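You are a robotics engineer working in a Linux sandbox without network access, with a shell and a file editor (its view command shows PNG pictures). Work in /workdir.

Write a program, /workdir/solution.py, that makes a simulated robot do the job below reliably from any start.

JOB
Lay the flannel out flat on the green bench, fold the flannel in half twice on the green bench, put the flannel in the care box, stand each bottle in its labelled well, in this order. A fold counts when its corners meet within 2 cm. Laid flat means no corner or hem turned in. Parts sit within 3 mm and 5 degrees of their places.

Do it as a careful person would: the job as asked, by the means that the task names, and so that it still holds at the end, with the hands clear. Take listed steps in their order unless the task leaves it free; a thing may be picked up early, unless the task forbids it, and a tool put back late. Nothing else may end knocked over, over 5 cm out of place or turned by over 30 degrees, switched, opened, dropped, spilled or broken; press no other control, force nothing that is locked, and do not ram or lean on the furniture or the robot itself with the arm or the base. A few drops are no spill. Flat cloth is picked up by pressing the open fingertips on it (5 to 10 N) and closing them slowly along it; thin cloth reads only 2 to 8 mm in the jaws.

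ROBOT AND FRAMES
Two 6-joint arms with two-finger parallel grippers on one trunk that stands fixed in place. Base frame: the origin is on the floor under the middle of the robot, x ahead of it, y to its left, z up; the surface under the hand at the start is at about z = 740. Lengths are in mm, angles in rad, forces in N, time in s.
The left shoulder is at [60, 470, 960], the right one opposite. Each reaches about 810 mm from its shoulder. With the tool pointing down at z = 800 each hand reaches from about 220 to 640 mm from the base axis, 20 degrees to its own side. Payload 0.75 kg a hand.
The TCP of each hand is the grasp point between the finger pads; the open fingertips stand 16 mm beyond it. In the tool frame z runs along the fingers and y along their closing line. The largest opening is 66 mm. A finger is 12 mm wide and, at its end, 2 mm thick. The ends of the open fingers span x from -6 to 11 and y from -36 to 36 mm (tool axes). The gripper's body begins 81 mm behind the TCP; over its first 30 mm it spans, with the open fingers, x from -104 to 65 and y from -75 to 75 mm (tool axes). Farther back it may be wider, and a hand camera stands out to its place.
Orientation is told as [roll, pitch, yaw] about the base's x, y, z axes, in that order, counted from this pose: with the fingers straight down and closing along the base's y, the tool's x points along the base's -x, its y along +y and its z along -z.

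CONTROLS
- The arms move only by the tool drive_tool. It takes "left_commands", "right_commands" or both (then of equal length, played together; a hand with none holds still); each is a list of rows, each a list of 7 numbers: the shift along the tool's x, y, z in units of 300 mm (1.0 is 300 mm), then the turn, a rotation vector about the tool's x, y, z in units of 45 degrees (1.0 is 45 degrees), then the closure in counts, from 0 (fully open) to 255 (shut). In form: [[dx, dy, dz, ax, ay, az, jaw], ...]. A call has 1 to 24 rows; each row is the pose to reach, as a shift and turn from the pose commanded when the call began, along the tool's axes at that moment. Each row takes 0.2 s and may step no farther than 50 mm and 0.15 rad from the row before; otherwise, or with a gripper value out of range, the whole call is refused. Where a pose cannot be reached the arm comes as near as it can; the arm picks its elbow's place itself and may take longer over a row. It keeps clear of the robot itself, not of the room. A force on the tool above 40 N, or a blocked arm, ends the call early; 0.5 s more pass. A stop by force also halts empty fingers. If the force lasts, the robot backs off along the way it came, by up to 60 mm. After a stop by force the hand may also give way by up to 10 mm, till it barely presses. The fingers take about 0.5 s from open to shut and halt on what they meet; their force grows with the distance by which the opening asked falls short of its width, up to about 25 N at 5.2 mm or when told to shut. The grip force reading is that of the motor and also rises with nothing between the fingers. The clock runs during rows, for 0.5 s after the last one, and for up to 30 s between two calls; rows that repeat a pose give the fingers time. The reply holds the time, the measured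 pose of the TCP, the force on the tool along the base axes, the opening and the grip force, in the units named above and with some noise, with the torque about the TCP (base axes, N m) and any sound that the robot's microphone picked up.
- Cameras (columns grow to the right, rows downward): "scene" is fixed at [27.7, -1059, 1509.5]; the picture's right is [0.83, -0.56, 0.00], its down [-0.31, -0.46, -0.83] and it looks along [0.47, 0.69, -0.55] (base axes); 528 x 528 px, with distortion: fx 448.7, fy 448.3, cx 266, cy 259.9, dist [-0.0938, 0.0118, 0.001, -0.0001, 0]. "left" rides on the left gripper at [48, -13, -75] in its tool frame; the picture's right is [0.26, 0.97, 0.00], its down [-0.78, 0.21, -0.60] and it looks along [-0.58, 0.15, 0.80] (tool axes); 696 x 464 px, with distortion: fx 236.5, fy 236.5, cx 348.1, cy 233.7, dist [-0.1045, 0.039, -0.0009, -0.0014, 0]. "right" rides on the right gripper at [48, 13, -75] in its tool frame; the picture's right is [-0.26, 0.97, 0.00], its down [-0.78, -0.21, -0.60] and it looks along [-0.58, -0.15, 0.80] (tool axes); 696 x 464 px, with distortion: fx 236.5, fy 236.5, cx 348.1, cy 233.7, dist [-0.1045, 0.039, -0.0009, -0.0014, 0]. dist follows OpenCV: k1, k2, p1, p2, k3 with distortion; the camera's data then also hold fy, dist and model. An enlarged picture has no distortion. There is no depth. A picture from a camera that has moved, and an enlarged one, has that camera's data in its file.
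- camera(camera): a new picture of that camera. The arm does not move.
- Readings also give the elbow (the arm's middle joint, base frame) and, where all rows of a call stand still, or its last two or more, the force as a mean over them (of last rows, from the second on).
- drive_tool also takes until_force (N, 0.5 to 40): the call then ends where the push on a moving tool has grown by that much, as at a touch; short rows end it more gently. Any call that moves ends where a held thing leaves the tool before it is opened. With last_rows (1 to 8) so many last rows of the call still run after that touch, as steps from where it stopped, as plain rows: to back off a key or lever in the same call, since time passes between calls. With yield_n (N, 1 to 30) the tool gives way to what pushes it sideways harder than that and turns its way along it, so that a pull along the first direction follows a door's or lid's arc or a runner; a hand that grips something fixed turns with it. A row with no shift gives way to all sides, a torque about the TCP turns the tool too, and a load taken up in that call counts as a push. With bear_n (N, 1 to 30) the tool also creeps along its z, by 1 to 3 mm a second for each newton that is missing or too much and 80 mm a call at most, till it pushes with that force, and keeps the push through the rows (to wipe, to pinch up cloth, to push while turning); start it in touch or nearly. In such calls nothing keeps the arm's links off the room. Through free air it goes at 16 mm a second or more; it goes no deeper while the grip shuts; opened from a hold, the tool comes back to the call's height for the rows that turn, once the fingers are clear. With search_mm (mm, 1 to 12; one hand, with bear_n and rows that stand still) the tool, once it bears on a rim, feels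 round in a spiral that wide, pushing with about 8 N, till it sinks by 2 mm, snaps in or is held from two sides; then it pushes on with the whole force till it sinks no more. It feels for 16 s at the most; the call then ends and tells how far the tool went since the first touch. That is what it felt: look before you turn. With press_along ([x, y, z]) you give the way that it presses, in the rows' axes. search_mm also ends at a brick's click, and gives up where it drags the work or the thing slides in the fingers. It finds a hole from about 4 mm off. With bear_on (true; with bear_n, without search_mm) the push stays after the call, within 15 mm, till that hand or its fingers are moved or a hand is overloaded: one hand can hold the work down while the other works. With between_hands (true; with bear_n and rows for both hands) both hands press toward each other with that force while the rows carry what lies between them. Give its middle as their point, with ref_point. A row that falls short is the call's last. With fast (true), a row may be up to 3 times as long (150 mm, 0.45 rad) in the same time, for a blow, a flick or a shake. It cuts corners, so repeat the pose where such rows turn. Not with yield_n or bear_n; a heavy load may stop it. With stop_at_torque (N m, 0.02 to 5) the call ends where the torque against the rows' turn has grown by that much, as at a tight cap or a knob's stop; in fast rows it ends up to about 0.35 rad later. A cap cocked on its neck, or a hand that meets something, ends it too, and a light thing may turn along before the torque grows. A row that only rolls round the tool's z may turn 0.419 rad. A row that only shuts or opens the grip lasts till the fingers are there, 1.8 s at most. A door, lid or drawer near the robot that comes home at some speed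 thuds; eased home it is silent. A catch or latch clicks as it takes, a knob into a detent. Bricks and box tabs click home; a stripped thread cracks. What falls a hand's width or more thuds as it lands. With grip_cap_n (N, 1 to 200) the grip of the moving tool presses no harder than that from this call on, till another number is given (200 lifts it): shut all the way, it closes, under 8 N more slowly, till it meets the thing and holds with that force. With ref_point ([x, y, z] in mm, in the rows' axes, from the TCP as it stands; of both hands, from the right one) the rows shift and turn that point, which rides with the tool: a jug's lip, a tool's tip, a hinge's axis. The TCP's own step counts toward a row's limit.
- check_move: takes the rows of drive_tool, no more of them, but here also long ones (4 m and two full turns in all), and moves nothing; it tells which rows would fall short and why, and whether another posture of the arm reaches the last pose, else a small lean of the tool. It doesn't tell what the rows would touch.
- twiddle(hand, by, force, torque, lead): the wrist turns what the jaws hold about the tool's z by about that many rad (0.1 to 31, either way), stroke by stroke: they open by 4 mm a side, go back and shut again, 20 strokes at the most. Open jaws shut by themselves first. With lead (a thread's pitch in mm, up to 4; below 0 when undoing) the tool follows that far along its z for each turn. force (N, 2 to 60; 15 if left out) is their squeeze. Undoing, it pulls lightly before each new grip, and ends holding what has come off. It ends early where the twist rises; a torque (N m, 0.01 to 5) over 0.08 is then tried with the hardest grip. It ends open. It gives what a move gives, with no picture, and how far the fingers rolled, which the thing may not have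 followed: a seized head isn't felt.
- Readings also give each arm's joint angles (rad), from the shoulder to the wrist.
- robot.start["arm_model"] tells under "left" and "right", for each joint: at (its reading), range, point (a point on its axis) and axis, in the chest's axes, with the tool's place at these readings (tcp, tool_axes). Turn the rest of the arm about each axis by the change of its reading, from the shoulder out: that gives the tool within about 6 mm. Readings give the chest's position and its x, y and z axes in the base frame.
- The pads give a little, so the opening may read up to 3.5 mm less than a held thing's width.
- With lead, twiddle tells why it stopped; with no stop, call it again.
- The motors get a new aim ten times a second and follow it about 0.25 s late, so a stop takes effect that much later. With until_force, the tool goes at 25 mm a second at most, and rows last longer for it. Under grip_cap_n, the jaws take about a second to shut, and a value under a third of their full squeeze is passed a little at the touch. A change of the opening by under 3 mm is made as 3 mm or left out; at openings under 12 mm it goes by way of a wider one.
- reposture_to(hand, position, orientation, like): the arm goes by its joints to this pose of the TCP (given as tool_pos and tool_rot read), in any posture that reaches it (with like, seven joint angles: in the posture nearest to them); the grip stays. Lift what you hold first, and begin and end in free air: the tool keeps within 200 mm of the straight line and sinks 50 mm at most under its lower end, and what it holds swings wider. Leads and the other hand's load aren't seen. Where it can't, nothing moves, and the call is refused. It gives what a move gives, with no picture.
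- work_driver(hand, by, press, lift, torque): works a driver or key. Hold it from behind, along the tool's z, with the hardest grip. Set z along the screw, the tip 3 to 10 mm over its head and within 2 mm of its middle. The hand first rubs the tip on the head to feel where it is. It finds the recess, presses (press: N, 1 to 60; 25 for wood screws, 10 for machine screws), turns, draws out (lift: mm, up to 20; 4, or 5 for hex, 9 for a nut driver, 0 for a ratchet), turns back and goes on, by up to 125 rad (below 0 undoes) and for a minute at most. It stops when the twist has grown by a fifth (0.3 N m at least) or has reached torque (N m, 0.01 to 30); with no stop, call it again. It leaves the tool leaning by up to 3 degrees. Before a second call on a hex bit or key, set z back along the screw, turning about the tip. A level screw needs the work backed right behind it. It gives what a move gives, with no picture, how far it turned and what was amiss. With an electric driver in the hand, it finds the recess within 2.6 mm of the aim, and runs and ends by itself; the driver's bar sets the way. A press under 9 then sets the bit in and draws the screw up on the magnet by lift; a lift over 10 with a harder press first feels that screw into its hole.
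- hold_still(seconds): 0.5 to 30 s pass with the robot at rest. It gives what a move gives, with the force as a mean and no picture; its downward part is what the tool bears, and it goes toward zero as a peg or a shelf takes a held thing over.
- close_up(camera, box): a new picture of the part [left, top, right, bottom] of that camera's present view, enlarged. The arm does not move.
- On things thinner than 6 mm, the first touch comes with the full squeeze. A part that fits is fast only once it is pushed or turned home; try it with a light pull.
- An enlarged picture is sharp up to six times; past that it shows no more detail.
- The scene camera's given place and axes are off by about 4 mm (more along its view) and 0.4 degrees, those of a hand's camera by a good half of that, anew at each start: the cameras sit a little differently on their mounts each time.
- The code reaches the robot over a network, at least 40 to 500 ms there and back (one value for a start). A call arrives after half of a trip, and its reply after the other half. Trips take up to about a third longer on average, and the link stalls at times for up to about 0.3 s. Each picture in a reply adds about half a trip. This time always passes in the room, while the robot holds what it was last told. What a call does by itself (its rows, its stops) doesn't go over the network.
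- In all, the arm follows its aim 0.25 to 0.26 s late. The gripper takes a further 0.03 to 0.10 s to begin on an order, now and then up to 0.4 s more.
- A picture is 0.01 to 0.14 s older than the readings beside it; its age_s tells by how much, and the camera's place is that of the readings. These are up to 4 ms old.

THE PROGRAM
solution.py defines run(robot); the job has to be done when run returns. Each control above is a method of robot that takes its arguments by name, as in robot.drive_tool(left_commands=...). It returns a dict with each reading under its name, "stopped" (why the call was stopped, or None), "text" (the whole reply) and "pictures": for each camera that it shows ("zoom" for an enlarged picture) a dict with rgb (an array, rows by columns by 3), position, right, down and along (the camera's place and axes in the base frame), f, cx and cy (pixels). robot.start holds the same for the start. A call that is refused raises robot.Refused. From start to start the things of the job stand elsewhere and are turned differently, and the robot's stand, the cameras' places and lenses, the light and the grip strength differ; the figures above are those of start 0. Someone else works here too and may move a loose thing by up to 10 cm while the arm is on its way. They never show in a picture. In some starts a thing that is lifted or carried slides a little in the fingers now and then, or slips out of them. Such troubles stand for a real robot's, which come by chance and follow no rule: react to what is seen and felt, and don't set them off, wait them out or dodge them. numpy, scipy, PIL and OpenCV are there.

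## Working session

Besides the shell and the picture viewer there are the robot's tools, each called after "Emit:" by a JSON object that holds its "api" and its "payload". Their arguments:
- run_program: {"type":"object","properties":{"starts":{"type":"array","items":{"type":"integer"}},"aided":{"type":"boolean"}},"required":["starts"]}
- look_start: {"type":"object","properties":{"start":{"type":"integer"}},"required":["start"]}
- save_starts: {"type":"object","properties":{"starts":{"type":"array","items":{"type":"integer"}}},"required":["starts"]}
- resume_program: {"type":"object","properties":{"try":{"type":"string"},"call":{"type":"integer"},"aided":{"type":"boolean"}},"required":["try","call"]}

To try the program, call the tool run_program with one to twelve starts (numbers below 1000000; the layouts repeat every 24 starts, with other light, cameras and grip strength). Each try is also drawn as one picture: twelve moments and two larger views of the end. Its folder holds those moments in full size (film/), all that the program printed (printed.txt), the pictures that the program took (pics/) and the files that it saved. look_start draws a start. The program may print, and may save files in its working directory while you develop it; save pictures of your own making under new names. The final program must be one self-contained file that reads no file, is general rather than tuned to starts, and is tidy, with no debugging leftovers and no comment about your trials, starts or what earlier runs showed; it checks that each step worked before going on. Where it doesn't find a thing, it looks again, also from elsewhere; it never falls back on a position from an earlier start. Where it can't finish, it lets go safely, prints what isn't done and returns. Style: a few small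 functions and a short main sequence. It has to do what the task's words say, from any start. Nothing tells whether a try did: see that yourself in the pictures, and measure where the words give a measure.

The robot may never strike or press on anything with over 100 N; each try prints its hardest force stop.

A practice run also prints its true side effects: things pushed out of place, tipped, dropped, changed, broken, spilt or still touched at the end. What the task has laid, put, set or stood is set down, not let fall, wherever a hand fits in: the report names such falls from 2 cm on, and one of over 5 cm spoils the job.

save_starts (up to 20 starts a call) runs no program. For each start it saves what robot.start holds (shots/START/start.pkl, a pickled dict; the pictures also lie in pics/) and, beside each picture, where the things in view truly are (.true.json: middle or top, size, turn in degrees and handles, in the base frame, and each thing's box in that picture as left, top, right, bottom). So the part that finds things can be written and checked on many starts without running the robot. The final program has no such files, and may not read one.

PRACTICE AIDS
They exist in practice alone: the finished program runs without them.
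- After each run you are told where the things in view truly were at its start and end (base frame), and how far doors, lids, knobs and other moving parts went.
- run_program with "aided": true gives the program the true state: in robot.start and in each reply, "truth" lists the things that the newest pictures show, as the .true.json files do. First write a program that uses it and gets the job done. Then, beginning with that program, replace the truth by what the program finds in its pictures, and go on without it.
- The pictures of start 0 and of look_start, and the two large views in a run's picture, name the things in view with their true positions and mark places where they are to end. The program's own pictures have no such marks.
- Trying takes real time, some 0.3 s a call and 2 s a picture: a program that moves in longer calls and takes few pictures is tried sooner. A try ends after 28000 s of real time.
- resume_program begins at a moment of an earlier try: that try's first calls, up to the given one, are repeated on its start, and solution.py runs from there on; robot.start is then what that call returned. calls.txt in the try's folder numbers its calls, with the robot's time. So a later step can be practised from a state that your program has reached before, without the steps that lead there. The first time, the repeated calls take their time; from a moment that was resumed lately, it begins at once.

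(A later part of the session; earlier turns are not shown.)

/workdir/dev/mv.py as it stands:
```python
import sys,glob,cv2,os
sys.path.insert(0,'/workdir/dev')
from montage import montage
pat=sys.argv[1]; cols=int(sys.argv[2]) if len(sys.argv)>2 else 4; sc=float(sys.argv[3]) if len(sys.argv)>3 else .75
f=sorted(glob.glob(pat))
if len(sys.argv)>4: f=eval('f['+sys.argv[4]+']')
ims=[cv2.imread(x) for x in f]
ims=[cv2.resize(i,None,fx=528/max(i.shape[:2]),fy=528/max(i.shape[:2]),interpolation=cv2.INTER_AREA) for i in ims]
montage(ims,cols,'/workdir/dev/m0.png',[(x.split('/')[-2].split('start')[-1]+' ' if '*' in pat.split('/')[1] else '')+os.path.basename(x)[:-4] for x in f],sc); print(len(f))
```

View /workdir/dev/m0.png

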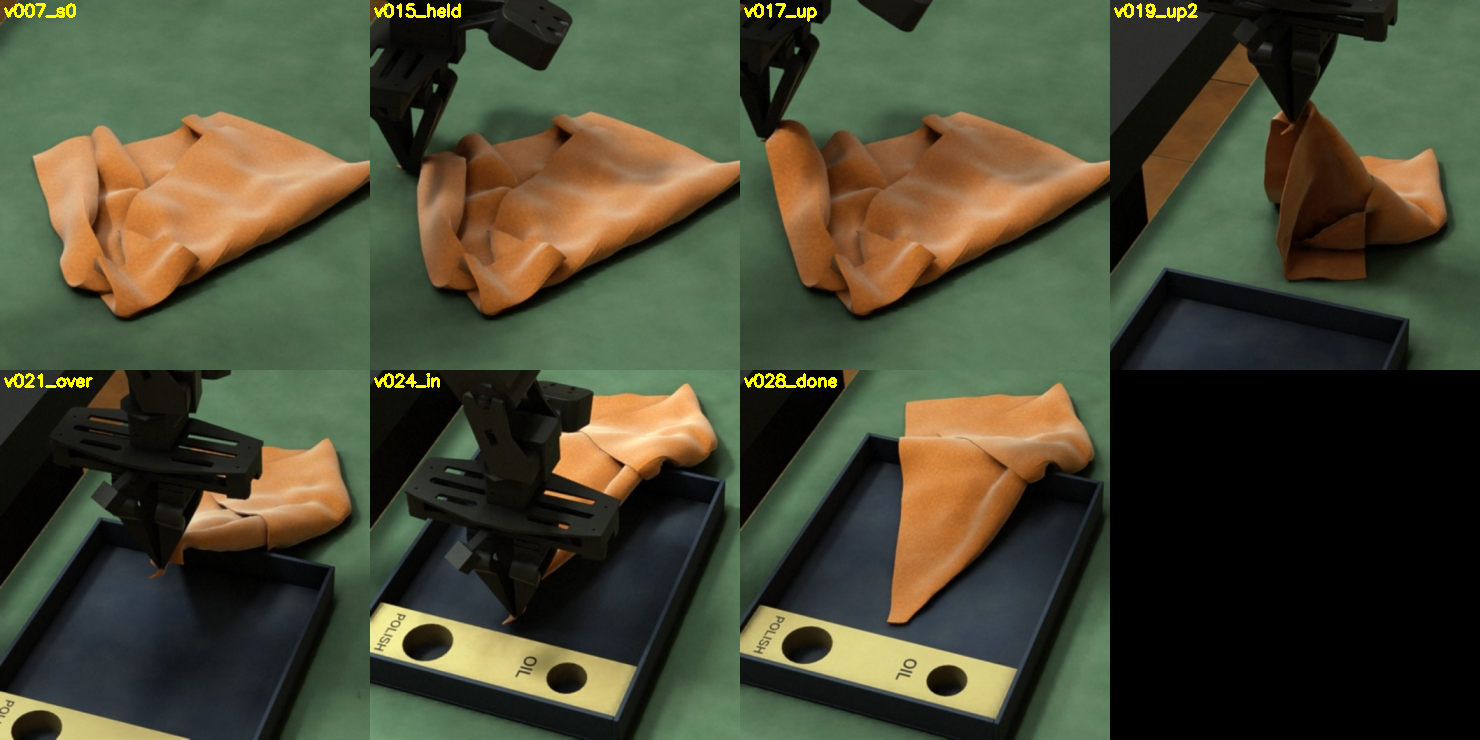

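```bash
cd /workdir; ls; ls dev runs src; cat b.sh r.sh; cat src/core.py
```

```text
__pycache__
b.sh
dev
pics
r.sh
runs
shots
solution.py
src
start0
dev:
a1.py
a10.py
a11.py
a2.py
a3.py
a4.py
a5.py
a6.py
a7.py
a8.py
a9.py
cal.pkl
cal.py
e1.py
e10.py
e11.py
e12.py
e13.py
e2.py
e3.py
e4.py
e5.py
e6.py
e7.py
e8.py
e9.py
fl.py
kin.py
lib.py
lib2.py
m0.png
m1.png
montage.py
mv.py
off.py
t1.py
t2.py
t3.py
tab.py
x.py

runs:
003_start0
004_start22
004_start46
005_start22
006_start0
006_start1
006_start12
006_start16
006_start18
006_start9
007_start0
007_start14
007_start18
007_start4
007_start8
007_start9
008_start0
008_start14
008_start19
008_start2
008_start4
008_start9
009_start2
010_start0
010_start12
010_start14
010_start19
010_start2
010_start4
010_start5
010_start9
011_start12
011_start2
012_start0
012_start12
012_start14
012_start2
012_start4
012_start9
013_start2
014_start2
015_start2
016_start2
017_start2
018_start2
019_start2
020_start2

src:
cloth.py
core.py
dbg.py
#!/bin/bash
cd /workdir; cat src/core.py $(for f in "${@:1:$#-1}"; do echo src/$f.py; done) src/dbg.py dev/${@: -1}.py > solution.py; python3 -m py_compile solution.py
#!/bin/bash
# show newest run's log and make its montage
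cd /workdir; d=$(ls -d runs/* | tail -1); date +%T; echo $d; grep -v -E 'CAL=|fit ' $d/log.txt | cut -c1-${3:-230}; python3 dev/mv.py "$d/v*.jpg" ${1:-4} ${2:-0.7}
"""Lay the flannel flat, fold it twice, put it in the care box and stand the bottles in their wells."""
import copy
import math

import cv2
import numpy as np
from scipy.optimize import least_squares
from scipy.spatial.transform import Rotation

# The robot (mm, rad).
HANDS = ("left", "right")
SIDE = {"left": 1, "right": -1}
SHOULDER = {hand: np.array([60.0, 470.0 * SIDE[hand], 960.0]) for hand in HANDS}
UPPER_ARM, FOREARM, HAND_LENGTH, TIP, OPEN = 305.9, 300.0, 199.7, 16.0, 66.0
WRIST_REACH = 572.0
HAND_BALLS = np.array([[0, 0, -22, 22], [0, 0, -65, 40], [0, 48, -120, 36], [0, -48, -120, 36], [48, 0, -100, 22],
                       [-50, 0, -135, 36], [-100, 0, -125, 38], [0, 0, -165, 42]], float)
FINGERS_DOWN = np.diag([-1.0, 1.0, -1.0])
UP = np.array([0.0, 0.0, 1.0])

# The things (mm); places on the box count from the middle of its compartment.
TOP = 740.0
BENCH_HALF = np.array([297.0, 547.0])
BENCH_COLOUR = np.array([85.0, 115.0, 85.0])
BOX_CORNERS = np.array([[108.0, 109, 0], [-108, 109, 0], [-108, -161, 0], [108, -161, 0]])
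BOX_HEIGHT = 32.0
CLOTH = 300.0


class Trouble(Exception):
    """A step has not worked."""


# ---------------------------------------------------------------- geometry

def vec(*parts):
    return np.array(parts, float)


def norm(v):
    return np.linalg.norm(v, axis=-1)


def unit(v):
    return v / np.maximum(norm(v), 1e-9)[..., None]


def at_height(point, height):
    return vec(point[0], point[1], TOP + height)


def turn(rotvec):
    return Rotation.from_rotvec(rotvec).as_matrix()


def turn_between(old, new):
    return Rotation.from_matrix(new @ old.T).as_rotvec()


def bearing(v):
    return math.atan2(v[1], v[0])


def toward(angle):
    return vec(math.cos(angle), math.sin(angle), 0)


def facing(yaw, tilt=0.0):
    """Tool axes with the fingers leaning by tilt toward yaw; they close along a level line."""
    return turn(UP * yaw) @ turn(vec(0, -tilt, 0)) @ FINGERS_DOWN


def reaches(hand, tip, axes):
    return norm(tip - (HAND_LENGTH + TIP) * axes[:, 2] - SHOULDER[hand]) <= WRIST_REACH


def reaching(hand, tip, spin=0.0, tilt=0.0):
    """A pose with the fingertips at tip, leaning no more than the arm's length asks for."""
    yaw = bearing(tip - SHOULDER[hand]) + spin
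    while not reaches(hand, tip, facing(yaw, tilt)) and tilt < 1.5:
        tilt += 0.02
    return tip, facing(yaw, tilt)


def joint_lines(hand, tcp, axes):
    """Direction of, and a point on, each joint's axis with the tool at this pose."""
    shoulder, wrist = SHOULDER[hand], tcp - HAND_LENGTH * axes[:, 2]
    ahead = toward(bearing(wrist - shoulder))
    across = np.cross(UP, ahead)
    span = min(norm(wrist - shoulder), UPPER_ARM + FOREARM - 1)
    rise = math.atan2((wrist - shoulder)[2], (wrist - shoulder) @ ahead)
    rise += math.acos((UPPER_ARM ** 2 + span ** 2 - FOREARM ** 2) / (2 * UPPER_ARM * span))
    elbow = shoulder + UPPER_ARM * (ahead * math.cos(rise) + UP * math.sin(rise))
    forearm = unit(wrist - elbow)
    bend = unit(np.cross(forearm, axes[:, 2]))
    bend *= 1 if bend @ across >= 0 else -1
    return (np.array([UP, across, across, forearm, bend, axes[:, 2]]),
            np.array([shoulder, shoulder, elbow, wrist, wrist, wrist]))


def balls(hand, tip, axes):
    """Middles and radii of balls that cover the hand and the forearm."""
    elbow, wrist = joint_lines(hand, tip - TIP * axes[:, 2], axes)[1][2:4]
    return (np.vstack([tip + HAND_BALLS[:, :3] @ axes.T, np.linspace(wrist, elbow, 5)]),
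            np.r_[HAND_BALLS[:, 3], [42] * 5])


def room_between(one, other):
    return (norm(one[0][:, None] - other[0]) - one[1][:, None] - other[1]).min()


def true_pose(lines, tcp, axes, error):
    """Where the tool is, given its read pose and the offsets of the joints (0-5) and stand (6-11)."""
    directions, points = lines
    turns = turn(np.vstack([error[9:12], directions * error[:6, None]]))
    for rotation, point in zip(turns[::-1], [*points[::-1], points[0]]):
        tcp, axes = point + rotation @ (tcp - point), rotation @ axes
    return tcp + error[6:9], axes


# ---------------------------------------------------------------- pictures

class View:
    """A picture, with its colours scaled to the bench's green, and its camera."""

    def __init__(self, picture, gain):
        self.position = vec(*picture["position"])
        self.axes = np.array([picture["right"], picture["down"], picture["along"]], float)
        self.focal = vec(picture["f"], picture.get("fy", picture["f"]))
        self.centre = vec(picture["cx"], picture["cy"])
        self.dist = vec(*picture.get("dist", [0] * 5))
        rgb = cv2.GaussianBlur(picture["rgb"].astype(np.float32), (0, 0), 0.7)
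        green = (rgb[..., 1] > 1.08 * np.maximum(rgb[..., 0], rgb[..., 2])) & (rgb[..., 1] > 35)
        self.gain = BENCH_COLOUR / np.median(rgb[green], 0) if green.mean() > 0.03 else gain
        self.rgb = rgb * self.gain.astype(np.float32)

    def moved(self, rotation, position):
        view = copy.copy(self)
        view.axes, view.position = self.axes @ rotation.T, position
        return view

    def project(self, points):
        local = (points - self.position) @ self.axes.T
        depth = np.maximum(local[..., 2], 1e-3)
        x, y = local[..., 0] / depth, local[..., 1] / depth
        k1, k2, p1, p2, k3 = self.dist
        r2 = np.minimum(x * x + y * y, 6)
        radial = 1 + r2 * (k1 + r2 * (k2 + r2 * k3))
        bent = np.stack([x * radial + 2 * p1 * x * y + p2 * (r2 + 2 * x * x),
                         y * radial + 2 * p2 * x * y + p1 * (r2 + 2 * y * y)], -1)
        return np.clip(self.centre + self.focal * bent, -1e4, 1e4)

    def rays(self, pixels):
        bent = ((pixels - self.centre) / self.focal).reshape(-1, 1, 2)
        flat = cv2.undistortPointsIter(bent, np.eye(3), self.dist, None, None, (3, 30, 1e-7))
        return unit(np.c_[flat[:, 0], np.ones(len(flat))] @ self.axes)

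    def colours(self, pixels):
        """Colours at a 2-D array of pixels; black outside the picture."""
        return cv2.remap(self.rgb, pixels.astype(np.float32), None, cv2.INTER_LINEAR)

    def from_above(self, points):
        return self.colours(self.project(points))


def is_green(rgb):
    return (rgb[..., 1] > 1.15 * np.maximum(rgb[..., 0], rgb[..., 2])) & (rgb[..., 1] > 22)


def is_blue(rgb):
    return (rgb[..., 2] > 1.12 * rgb[..., 0]) & (rgb[..., 2] > 0.95 * rgb[..., 1]) & (rgb[..., 2] > 12)


def is_warm(rgb):
    return (rgb[..., 0] > 0.92 * rgb[..., 1]) & (rgb[..., 0] > 1.15 * rgb[..., 2]) & (rgb[..., 1] > 30)


def is_orange(rgb):
    return (rgb[..., 0] > 1.25 * rgb[..., 1]) & (rgb[..., 0] > 1.6 * rgb[..., 2]) & (rgb[..., 0] > 30)


def grid(middle, half, step, height=0.0):
    """Points of a level plane, as rows along x and columns along y."""
    xs, ys = (np.arange(-h, h + step / 2, step) for h in np.broadcast_to(half, 2))
    return np.stack(np.meshgrid(middle[0] + xs, middle[1] + ys, [TOP + height], indexing="ij"), -1)[:, :, 0]


# ---------------------------------------------------------------- the robot

class Rig:
    """The robot and what is known of its errors. A pose is the fingertips' place and the tool's axes."""

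    def __init__(self, robot):
        self.robot, self.reading = robot, robot.start
        self.gap = {hand: OPEN if robot.start[hand + "_finger_gap"] > 12 else 0.0 for hand in HANDS}
        self.error = {"left": np.zeros(18), "right": np.zeros(18), "scene": np.zeros(6)}
        self.gain = {camera: np.ones(3) for camera in self.error}
        self.scene = self.picture("scene")
        self.bench = self.box = None

    def read(self, hand):
        axes = Rotation.from_euler("xyz", self.reading[hand + "_tool_rot"]).as_matrix() @ FINGERS_DOWN
        return vec(*self.reading[hand + "_tool_pos"]), axes

    def corrected(self, hand, tcp, axes):
        tcp, axes = true_pose(joint_lines(hand, tcp, axes), tcp, axes, self.error[hand])
        return tcp + TIP * axes[:, 2], axes

    def pose(self, hand):
        return self.corrected(hand, *self.read(hand))

    def tip(self, hand):
        return self.pose(hand)[0]

    def as_read(self, hand, tip, axes):
        """The reading at which the fingertips truly have this pose."""
        tcp, read_axes = tip - TIP * axes[:, 2], axes
        for _ in range(3):
            got_tip, got_axes = self.corrected(hand, tcp, read_axes)
            tcp, read_axes = tcp + tip - got_tip, axes @ got_axes.T @ read_axes
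        return tcp, read_axes

    def drive(self, shifts, may_stop=False, **options):
        """One call. shifts: for each hand, rows of (shift, turn, gap) in the base's axes."""
        commands = {}
        for hand, rows in shifts.items():
            axes = self.read(hand)[1]
            commands[hand + "_commands"] = [
                np.r_[shift @ axes / 300, rotvec @ axes / (math.pi / 4), 255 * (1 - gap / OPEN)].tolist()
                for shift, rotvec, gap in rows]
            self.gap[hand] = rows[-1][2]
        try:
            self.reading = self.robot.drive_tool(**commands, **options)
        except self.robot.Refused as refusal:
            raise Trouble(f"a move was refused: {refusal}") from None
        if self.reading["stopped"] and not may_stop:
            raise Trouble(self.reading["stopped"])
        return self.reading["stopped"]

    def move(self, paths, step=42.0, ease=1, **options):
        """Takes each hand through its list of poses, the hands keeping in step.

        Speed changes are spread over ease rows; five rows keep a hanging cloth from swinging."""
        poses = {hand: [self.read(hand)] for hand in paths}
        for k in range(max(map(len, paths.values()))):
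            legs = {}
            for hand, path in paths.items():
                (tcp, axes), goal = poses[hand][-1], self.as_read(hand, *path[min(k, len(path) - 1)])
                legs[hand] = tcp, axes, goal[0] - tcp, turn_between(axes, goal[1])
            count = max(math.ceil(max(norm(leg[2]) / step, norm(leg[3]) / 0.12, 1)) for leg in legs.values())
            for hand, (tcp, axes, shift, rotvec) in legs.items():
                poses[hand] += [(tcp + shift * f, turn(rotvec * f) @ axes) for f in np.arange(1, count + 1) / count]
        total = len(poses[hand]) - 1
        size = math.ceil(total / math.ceil(total / (25 - ease)))
        for first in range(0, total, size):
            shifts = {}
            for hand, path in poses.items():
                tcp, axes = path[first]
                rows = np.array([np.r_[p - tcp, turn_between(axes, a)] for p, a in path[first:first + size + 1]])
                rows = np.pad(rows, ((ease - 1, ease - 1), (0, 0)), "edge")
                rows = [rows[k:k + ease].mean(0) for k in range(1, len(rows) - ease + 1)]
                shifts[hand] = [(row[:3], row[3:], self.gap[hand]) for row in rows]
            if self.drive(shifts, **options):
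                return True
        return False

    def settle(self, goals, within=1.5, angle=0.012):
        """Brings the hands to these poses, making up for the sag and friction of the joints."""
        for _ in range(5):
            off = {hand: [goal] for hand, goal in goals.items()
                   if norm(goal[0] - self.tip(hand)) > within or norm(turn_between(self.pose(hand)[1], goal[1])) > angle}
            if not off:
                break
            self.move(off)

    def grip(self, hands, gap):
        self.drive({hand: [(np.zeros(3), np.zeros(3), gap)] * 2 for hand in hands})

    def picture(self, camera, box=None):
        if box is None:
            picture = self.robot.camera(camera=camera)["pictures"][camera]
        else:
            picture = self.robot.close_up(camera=camera, box=[int(b) for b in box])["pictures"]["zoom"]
        view = View(picture, self.gain[camera])
        view.camera, self.gain[camera] = camera, view.gain
        if camera in HANDS:
            view.tool = self.read(camera)
            view.lines = joint_lines(camera, *view.tool)
        return view

    def look(self, camera, box=None):
        return placed(self.picture(camera, box), self.error[camera])

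    def enlarged(self, point, radius):
        """The scene camera's picture of a ball, without corrections."""
        half = np.clip(radius * self.scene.focal[0] / norm(point - self.scene.position), 44, 260)
        middle = np.clip(self.scene.project(point), half, np.array(self.scene.rgb.shape[1::-1]) - 1 - half)
        return self.picture("scene", [*(middle - half), *(middle + half)])

    def look_at(self, point, radius):
        return placed(self.enlarged(point, radius), self.error["scene"])


def placed(view, error):
    """The view with its camera where it truly is; a hand's error ends with that of its camera's mount."""
    if view.camera == "scene":
        return view.moved(turn(error[:3]), view.position + error[3:6])
    tcp, axes = view.tool
    true_tcp, true_axes = true_pose(view.lines, tcp, axes, error)
    return view.moved(true_axes @ turn(error[15:18]) @ axes.T,
                      true_tcp + true_axes @ ((view.position - tcp) @ axes + error[12:15]))


# ---------------------------------------------------------------- the bench, the box and the calibration

def on_box(box, points):
    """Base-frame places of points given on the box, whose place is (x, y, yaw)."""
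    return at_height(box, 0) + points @ turn(UP * box[2]).T


def borders(bench, box, eye):
    """Points along the borders of the green as seen from eye, the way to the green, and which are the box's."""
    points, normals, of_box = [], [], []
    signs = np.array([[1, 1], [1, -1], [-1, -1], [-1, 1]])
    for corners, boxed in ((np.c_[bench + signs * BENCH_HALF, [TOP] * 4], False), (on_box(box, BOX_CORNERS), True)):
        for a, b in zip(corners, np.roll(corners, -1, 0)):
            normal = unit(np.cross(b - a, UP))
            line = a + np.outer(np.linspace(0.05, 0.95, 16 if boxed else 36), b - a)
            points.append(line + UP * BOX_HEIGHT * (boxed and (eye - a) @ normal < 0))
            normals += [normal] * len(line)
            of_box += [boxed] * len(line)
    return np.vstack(points), np.array(normals), np.array(of_box)


def find_borders(view, points, normals, of_box, window):
    """Looks across each expected border for the step into green: its pixel, its normal, whether it shows."""
    pixels = view.project(points)
    along = unit(view.project(points + np.cross(normals, UP)) - pixels)
    across = np.c_[along[:, 1], -along[:, 0]]
    across *= np.sign(((view.project(points + normals) - pixels) * across).sum(1))[:, None]
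    steps = np.arange(-window - 3, window + 3.1, 0.5)
    rgb = view.colours(pixels[:, None] + across[:, None] * steps[:, None])
    greenness = np.maximum(rgb[..., 1] - np.maximum(rgb[..., 0], rgb[..., 2]), -12)
    slope = greenness[:, 7:-5] - greenness[:, 5:-7]
    other = np.where(of_box[:, None], is_blue(rgb), is_warm(rgb))
    likely = is_green(rgb)[:, 11:-1] & (other[:, 1:-11] | other[:, 3:-9])
    slope_at = slope * cv2.dilate(likely.astype(np.uint8), np.ones((1, 7)))
    best = np.clip(slope_at.argmax(1), 1, slope.shape[1] - 2)
    before, peak, after = (slope[np.arange(len(best)), best + k] for k in (-1, 0, 1))
    fraction = np.clip(0.5 * (before - after) / (before - 2 * peak + after - 1e-6), -1, 1)
    shows = (slope_at.max(1) > 4) & (best == slope_at.argmax(1)) & ((points - view.position) @ view.axes[2] > 30)
    shows &= (pixels > 8).all(1) & (pixels < np.array(view.rgb.shape[1::-1]) - 8).all(1)
    return pixels + across * (steps[best + 6] + 0.5 * fraction)[:, None], across, shows


def fit_borders(views, model, guess, spread, windows):
    """Finds the values at which model(view, values) = (placed view, border points...) fits the pictures."""
    values = guess
    for window in windows:
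        seen = []
        for view in views:
            camera, outline = model(view, values)
            seen.append(find_borders(camera, *outline, window))

        def misfit(trial):
            parts = []
            for view, (pixels, across, shows) in zip(views, seen):
                camera, outline = model(view, trial)
                parts.append(((camera.project(outline[0][shows]) - pixels[shows]) * across[shows]).sum(1))
            return np.concatenate([*parts, (trial - guess) / spread * max(window / 4, 2)])

        fit = least_squares(misfit, values, x_scale=spread, loss="soft_l1", f_scale=window / 6, max_nfev=6)
        values = fit.x
    rest = np.abs(fit.fun[:-len(guess)])
    return values, np.median(rest) if len(rest) > 25 else np.inf


def best_place(points, score, size):
    """The middle of the rectangle of this size (in cells) that holds the greatest score."""
    total = cv2.boxFilter(score.astype(np.float32), -1, (size[1], size[0]), borderType=cv2.BORDER_CONSTANT)
    return points[np.unravel_index(total.argmax(), total.shape)], total.max()


def rough_box(view, bench):
    points = grid(bench, BENCH_HALF, 4, BOX_HEIGHT / 2)
    rgb = view.from_above(points)
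    place, share = best_place(points, 1.0 * (is_blue(rgb) & (rgb[..., 2] > 1.25 * rgb[..., 0])) - is_green(rgb), (54, 54))
    if share < 0.15:
        raise Trouble("the care box is not to be seen")
    return vec(place[0], place[1], 0)


def find_bench(rig):
    """Finds the bench and the box, and with them where the scene camera truly is."""
    view = rig.picture("scene")
    points = grid(vec(550, 0), (500, 1000), 4)
    rgb = view.from_above(points)
    place, share = best_place(points, 1.0 * is_green(rgb) - (is_warm(rgb) & (rgb[..., 1] > 70)), (148, 273))
    if share < 0.25:
        raise Trouble("the green bench is not to be seen")
    views = [rig.enlarged(place + vec(0, y, 0), 400) for y in (-290, 290)]

    def model(view, values):
        return placed(view, values), borders(values[6:8], values[8:], view.position)

    guess = np.r_[np.zeros(6), place[:2], rough_box(view, place)]
    spread = vec(*[0.007] * 3, *[4] * 3, *[30] * 4, 0.1)
    values, rest = fit_borders(views, model, guess, spread, (20, 12, 6, 4, 3))
    if rest > 0.8:
        raise Trouble("the borders of the bench do not fit the picture")
    rig.error["scene"], rig.bench, rig.box = values[:6], values[6:8], values[8:]


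def parked(rig, hand):
    """A drawn-back pose in which the arm hides least of the bench from the scene camera."""
    eye = rig.scene.position
    sights = unit(grid(vec(480, -70), (220, 450), 55).reshape(-1, 3) - eye)
    poses = [(SHOULDER[hand] + 250 * toward(-SIDE[hand] * yaw) + vec(0, 0, 60), facing(-SIDE[hand] * yaw, 0.2))
             for yaw in (0.0, 0.5, -0.5, 1.0, -1.0, -1.4)]

    def hidden(pose):
        wrist = joint_lines(hand, *pose)[1][3]
        parts = np.linspace(wrist, pose[0], 4) - eye
        return (norm(np.cross(sights[:, None], parts)).min(1) < 110).sum()

    return min(poses, key=hidden)


def park(rig, hands=HANDS):
    """Lifts the hands clear of the things on the bench and draws them back."""
    paths = {}
    for hand in hands:
        tip, axes = rig.pose(hand)
        paths[hand] = [(tip + max(TOP + 150 - tip[2], 0) * unit(UP - 0.5 * axes[:, 2]), axes), parked(rig, hand)]
    rig.move(paths)


def calibrate(rig, hand):
    """Shows the hand's camera the bench from several postures and works out the arm's errors."""
    views = []
    for yaw, reach, height, tilt, spin in ((0.1, 300, 330, 0.1, 0.0), (0.2, 400, 240, 0.0, 1.4),
                                           (0.55, 420, 170, 0.1, 0.9), (0.8, 620, 210, 0.65, 0.0),
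                                           (0.8, 430, 190, 0.1, -0.7), (0.5, 380, 280, 0.0, -1.4),
                                           (0.3, 560, 200, 0.5, -0.3), (0.7, 270, 340, 0.7, 0.0)):
        tip = at_height(SHOULDER[hand] + reach * toward(-SIDE[hand] * yaw), height)
        rig.move({hand: [reaching(hand, tip, -SIDE[hand] * spin, tilt)]})
        rig.grip([hand], OPEN)
        views.append(rig.picture(hand))
    park(rig, [hand])
    outlines = {id(view): borders(rig.bench, rig.box, view.position) for view in views}
    spread = np.repeat([0.04, 0.05, 6, 0.005, 2.5, 0.005], 3)
    rig.error[hand], rest = fit_borders(views, lambda view, values: (placed(view, values), outlines[id(view)]),
                                        np.zeros(18), spread, (30, 18, 10, 6, 4, 3))
    if rest > 0.8:
        raise Trouble(f"the {hand} hand's pictures do not fit the bench")
```

```bash
cd /workdir; cat src/cloth.py; cat src/dbg.py
```

```text
# ---------------------------------------------------------------- seeing the flannel

class Sheet:
    """The flannel's shape on the bench, as several views show it together."""
    CELL = 1.5

    def __init__(self, rig, views):
        self.points = grid(rig.bench, BENCH_HALF - 3, self.CELL, 1)
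        pictures = [view.from_above(self.points) for view in views]
        green = np.any([is_green(rgb) for rgb in pictures], 0)
        orange = np.any([is_orange(rgb) for rgb in pictures], 0) & ~green
        orange = cv2.morphologyEx(orange.astype(np.uint8), cv2.MORPH_CLOSE, np.ones((3, 3)))
        contours = cv2.findContours(orange, cv2.RETR_EXTERNAL, cv2.CHAIN_APPROX_NONE)[0]
        contour = max(contours, key=cv2.contourArea, default=None)
        if contour is None or cv2.contourArea(contour) * self.CELL ** 2 < 1500:
            raise Trouble("the flannel is not to be seen")
        self.mask = cv2.drawContours(np.zeros_like(orange), [contour], 0, 1, -1) > 0
        self.area = self.mask.sum() * self.CELL ** 2
        self.inside = self.points[self.mask]
        self.middle = self.inside.mean(0)
        cells = contour[:, 0, 1], contour[:, 0, 0]
        self.outline = self.points[cells]
        self.clear = cv2.dilate(green.astype(np.uint8), np.ones((9, 9)))[cells] > 0

    def farthest(self, origin):
        return self.outline[norm((self.outline - origin)[:, :2]).argmax()]

    def angles(self, cells):
        """The inner angle at each point of the outline, between the points so many cells to either side."""
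        before, after = (np.roll(self.outline, k, 0) - self.outline for k in (cells, -cells))
        return np.arctan2(np.cross(after, before)[:, 2], (before * after).sum(1)) % math.tau

    def tips(self):
        """Points that stand out: for each its place, the way out and how much it looks like a corner (0 to 1)."""
        angles = np.array([self.angles(cells) for cells in (10, 20, 32)])
        sharp = angles[1]
        peaks = (sharp < 2.5) & np.all([sharp <= np.roll(sharp, k) for k in range(-14, 15)], 0)
        outward = unit(2 * self.outline - np.roll(self.outline, 20, 0) - np.roll(self.outline, -20, 0))
        square = np.exp(-(((angles - 1.62) / 0.3) ** 2).mean(0))
        return [(self.outline[k], outward[k], square[k] * self.clear[k]) for k in np.flatnonzero(peaks)]

    def same_tip(self, point, outward):
        """The tip that another look showed at about this place."""
        near = self.outline[norm(self.outline - point) < 30]
        if len(near) == 0:
            raise Trouble("the flannel is no longer where it was")
        return near[(near @ outward).argmax()]

    def grip_near(self, point, yaw, gap, margin):
        """The place nearest to a point at which both open fingertips stand on the cloth."""
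        depth = cv2.distanceTransform(self.mask.astype(np.uint8), cv2.DIST_L2, 5) * self.CELL
        places = self.inside[norm(self.inside - point) < 90]
        ends = [a * toward(yaw) + b * toward(yaw + math.pi / 2) for a in (-5, 5) for b in (-gap / 2 - 1, 0, gap / 2 + 1)]
        cells = np.round((places[:, None] + ends - self.points[0, 0])[..., :2] / self.CELL).astype(int)
        cells = np.clip(cells, 0, np.array(depth.shape) - 1)
        short = np.maximum(margin - depth[cells[..., 0], cells[..., 1]], 0).sum(1)
        return places[(norm(places - point) + 4 * short).argmin()]


def watching(hand, point):
    """A pose well above the bench from which the hand's camera sees around this point."""
    way = (point - SHOULDER[hand]) * [1, 1, 0]
    reach = np.clip(norm(way) - 270, 240, 330)
    tilt = math.atan2(norm(way) - reach, 330) - 0.04
    return at_height(SHOULDER[hand] + reach * unit(way), 330), facing(bearing(way), tilt)


def survey(rig, point, hands=HANDS, radius=330):
    """The flannel as the scene camera and these empty hands see it."""
    rise(rig, hands)
    rig.gap.update({hand: OPEN for hand in hands})
    rig.move({hand: [watching(hand, point)] for hand in hands})
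    views = [rig.look(hand) for hand in hands] + [rig.look_at(point, radius)]
    keep('survey', views, rig.bench)
    return Sheet(rig, views)


# ---------------------------------------------------------------- handling the flannel

def rise(rig, hands, height=130):
    low = {hand: rig.pose(hand) for hand in hands if rig.tip(hand)[2] < TOP + height - 20}
    if low:
        rig.move({hand: [(tip + (TOP + height - tip[2]) * unit(UP - 0.5 * axes[:, 2]), axes)]
                  for hand, (tip, axes) in low.items()})


def tilt_of(axes):
    return math.acos(min(-axes[2, 2], 1))


def side_by_side(points):
    """Poses with the fingertips at these points that leave room between the hands, and how poor they are."""
    options = {}
    for hand in HANDS:
        poses = [(spin, reaching(hand, points[hand], SIDE[hand] * spin, tilt))
                 for spin in (0, 0.4, 0.8, 1.2, -0.4) for tilt in (0, 0.45)]
        options[hand] = [(4 * abs(spin) + 20 * tilt_of(pose[1]) + 400 * max(tilt_of(pose[1]) - 0.75, 0)
                          * (points[hand][2] < TOP + 60), balls(hand, *pose), pose) for spin, pose in poses]
    cost, left, right = min(((a[0] + b[0] + 2 * max(45 - room_between(a[1], b[1]), 0), a[2], b[2])
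                             for a in options["left"] for b in options["right"]), key=lambda option: option[0])
    return {"left": left, "right": right}, cost


def pinch(rig, hand, point, axes, gap, press=6.0):
    """Presses the open fingertips on the cloth and closes them slowly along it; tells whether they hold."""
    tip = at_height(point, 0) - 3 * toward(bearing(point - SHOULDER[hand]))  # pressing spreads the arm a little
    rig.gap[hand] = gap
    rig.move({hand: [(tip + 60 * UP, axes), (tip + 20 * UP, axes)]})
    rig.settle({hand: (tip + 15 * UP, axes)})
    gaps = [gap] * 11 + [*np.linspace(gap, 0, 11)] + [0.0] * 2
    if rig.drive({hand: [(np.zeros(3), np.zeros(3), g) for g in gaps]}, may_stop=True,
                 bear_n=press, press_along=(-UP @ rig.read(hand)[1]).tolist()):
        rig.drive({hand: [(np.zeros(3), np.zeros(3), 0.0)] * 3}, may_stop=True)
    state(rig, hand, f'pinch {gap} at {point[:2]} roll {np.degrees(rig.pose(hand)[1][2,1]):.1f} d {np.sort(norm((own()-point)[:,:2]))[:2]}')
    return 0.6 < rig.reading[hand + "_finger_gap"] < 15


def take(rig, hand, point, outward, axes):
    """Pinches the cloth by one of its tips, after a close look."""
    for gap, margin in ((40, 4), (50, 6), (62, 8)):
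        rig.gap[hand] = OPEN
        rig.move({hand: [(at_height(point - 25 * outward, 0) + 120 * unit(UP - axes[:, 2]), axes)]})
        view = rig.look(hand)
        keep('aim', [view], rig.bench)
        sheet = Sheet(rig, [view])
        point = sheet.same_tip(point, outward)
        if pinch(rig, hand, sheet.grip_near(point, bearing(-axes[:, 0]), gap, margin), axes, gap):
            return
        let_go(rig, [hand])
    raise Trouble("the fingers do not get hold of the flannel")


def let_go(rig, hands, gap=30.0):
    rig.drive({hand: [(np.zeros(3), np.zeros(3), g) for g in np.linspace(4, gap, 5)] for hand in hands})
    rise(rig, hands)


def fetch(rig, sheet, end):
    """Lifts the flannel by one tip with the left hand and trails it toward the right arm."""
    point, outward, _ = max(sheet.tips(), key=lambda tip: tip[2] + norm(tip[0] - sheet.middle) / 100)
    take(rig, "left", point, outward, reaching("left", point)[1])
    track = [at_height(sheet.middle, 200), at_height(end + vec(0, 430, 0), 430)]
    rig.move({"left": [reaching("left", point) for point in track]}, 30, ease=5)
    track = [at_height(end + vec(0, along, 0), height) for along, height in ((370, 360), (190, 180), (0, 12))]
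    rig.move({"left": [reaching("left", point) for point in track]}, 32, ease=5)
    let_go(rig, ["left"])


def holding(middle, half):
    return side_by_side({hand: middle + SIDE[hand] * half for hand in HANDS})[0]


def carry(rig, stations, step=30.0):
    rig.move({hand: [poses[hand] for poses in stations] for hand in HANDS}, step, ease=5)


def span(rig):
    return norm(rig.tip("left") - rig.tip("right"))


def lay(rig, end):
    """Lifts the flannel between the hands, pulls it taut and draws it out on the bench till they are at end."""
    ahead, across = vec(1, 0, 0), vec(0, 1, 0)
    middle, half = (rig.tip("left") + rig.tip("right")) / 2, (rig.tip("left") - rig.tip("right")) * [0.5, 0.5, 0]
    start, width = at_height(end - (CLOTH + 40) * ahead, CLOTH + 25), norm(half)
    carry(rig, [holding(at_height(middle, 60), half),
                holding(at_height((middle + start) / 2, 250), width * unit(half + width * across)),
                holding(start, width * across)])
    poses = holding(start, width * across)
    rig.settle(poses, 4, 0.1)
    out = []
    for _ in range(14):
        before = span(rig)
        rig.move({hand: [(start + SIDE[hand] * (before / 2 + 8) * across, poses[hand][1])] for hand in HANDS})
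        out.append((int(span(rig)), round(span(rig) - before), round(rig.reading['left_ft_force'][1]), round(rig.reading['right_ft_force'][1])))
        if span(rig) - before < 7 and len(out) > 1:
            break
    say('stretch', int(2*width), out, 'gaps', rig.reading['left_finger_gap'], rig.reading['right_finger_gap'])
    width = span(rig) / 2 - 3
    rig.settle(holding(start, width * across), 3, 0.1)
    snap(rig, 'hang2', at_height(start, 160), 280)
    carry(rig, [holding(at_height(end - back * ahead, height), width * across)
                for back, height in ((CLOTH - 30, CLOTH - 50), (130, 110), (0, 12))], 26)
    let_go(rig, HANDS)


def choose_pair(sheet):
    """Two tips, most likely neighbouring corners, and the poses in which the hands take them."""
    tips = sheet.tips()
    nearest = min(tip[0][0] for tip in tips)
    options = []
    for left in tips:
        for right in tips:
            apart = norm(left[0] - right[0])
            if apart > 170 and left[0][1] > right[0][1] - 60:
                poses, cost = side_by_side({"left": left[0] - 25 * left[1], "right": right[0] - 25 * right[1]})
                trailing = min(left[0][0], right[0][0]) < nearest + 25
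                score = left[2] + right[2] + trailing - abs(apart - CLOTH) / 60 - cost / 60
                options.append((score, cost, {"left": left, "right": right}, poses))
    return max((option for option in options if option[1] < 70), key=lambda option: option[0], default=None)


# ================= development aids
import pickle, time, traceback
np.set_printoptions(precision=1, suppress=True, linewidth=220)
class Spy:
    def __init__(s, robot):
        s.r=robot; s.start=robot.start; s.Refused=robot.Refused; s.n=0; s.truth={}; s.t0=time.time(); s.clock=0; s.log=[]; s.note(robot.start)
    def note(s, r):
        s.last=r
        s.fresh={}
        for t in r.get('truth') or []:
            s.truth.setdefault(t['name'],{}).update(t)
        if 'clock' in r: s.clock=r['clock']
    def __getattr__(s, name):
        f=getattr(s.r,name)
        def call(**k):
            r=f(**k); s.n+=1; s.note(r)
            if r.get('stopped') and 'until_force' not in k: say('STOP', r['stopped'])
            if name=='drive_tool':
                import re
                t=[l for l in r['text'].split('\n') if not re.match(r'^(clock|left_|right_|chest)',l) and l.strip()]
                t=' | '.join(t)
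                if not r.get('stopped') and re.search('short|near|reach|limit|thud|sound|slid|slip',t): say('TEXT',t[:300])
            return r
        return call
SPY=None
def say(*a):
    with open('log.txt','a') as f: print(f'[{SPY.n} t={SPY.clock:.0f} r={time.time()-SPY.t0:.0f}]',*a,file=f)
def dump(view,name):
    im=view.rgb if hasattr(view,'rgb') else view
    cv2.imwrite(f'v{SPY.n:03d}_{name}.jpg',np.clip(im,0,255).astype(np.uint8)[...,::-1],[1,92])
def keep(name,*things):
    def small(t):
        if isinstance(t,View):
            t=copy.copy(t); t.rgb=np.clip(t.rgb,0,255).astype(np.uint8); return dict(t.__dict__)
        if isinstance(t,(list,tuple)): return [small(u) for u in t]
        return t
    pickle.dump([small(things),copy.deepcopy(SPY.truth)],open(f'k{SPY.n:03d}_{name}.pkl','wb'))
def own(): return np.array(SPY.truth['flannel']['own_corners'])
def snap(rig,name,point=None,radius=260):
    v=rig.look_at(vec(*SPY.truth['flannel']['centre']) if point is None else point,radius); dump(v,name)
    t=SPY.truth.get('flannel')
    if t: say(name,np.array(t['own_corners']).astype(int).tolist(),'open',t['lies_open'],'top',t['top_z'])
    return v
_fit=fit_borders
def fit_borders(views,*a,**k):
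    t=time.time(); v,rest=_fit(views,*a,**k)
    if views[0].camera=='scene': say('fit scene',v[-5:],'rest %.2f'%rest)
    else: say('fit',views[0].camera,np.degrees(v[:6]),v[6:9],np.degrees(v[9:12]),v[12:15],np.degrees(v[15:18]),'rest %.2f'%rest,'%.0fs'%(time.time()-t))
    return v,rest
def begin(robot):
    global SPY
    SPY=Spy(robot); return Rig(SPY)
def cal_text(rig): return 'CAL='+repr(dict(error={k:np.round(v,5).tolist() for k,v in rig.error.items()},bench=np.round(rig.bench,2).tolist(),box=np.round(rig.box,4).tolist()))
def cal_load(rig,c):
    rig.error={k:np.array(v) for k,v in c['error'].items()}; rig.bench=np.array(c['bench']); rig.box=np.array(c['box'])
def state(rig,h,tag):
    r=rig.reading; say(tag,h,'tip',rig.tip(h),'tilt %.0f'%np.degrees(np.arccos(-rig.pose(h)[1][2,2])),'gap',r[h+'_finger_gap'],'F',r[h+'_ft_force'])
def setup(robot):
    rig=begin(robot); park(rig); find_bench(rig)
    for h in HANDS: calibrate(rig,h)
    say(cal_text(rig)); return rig
```

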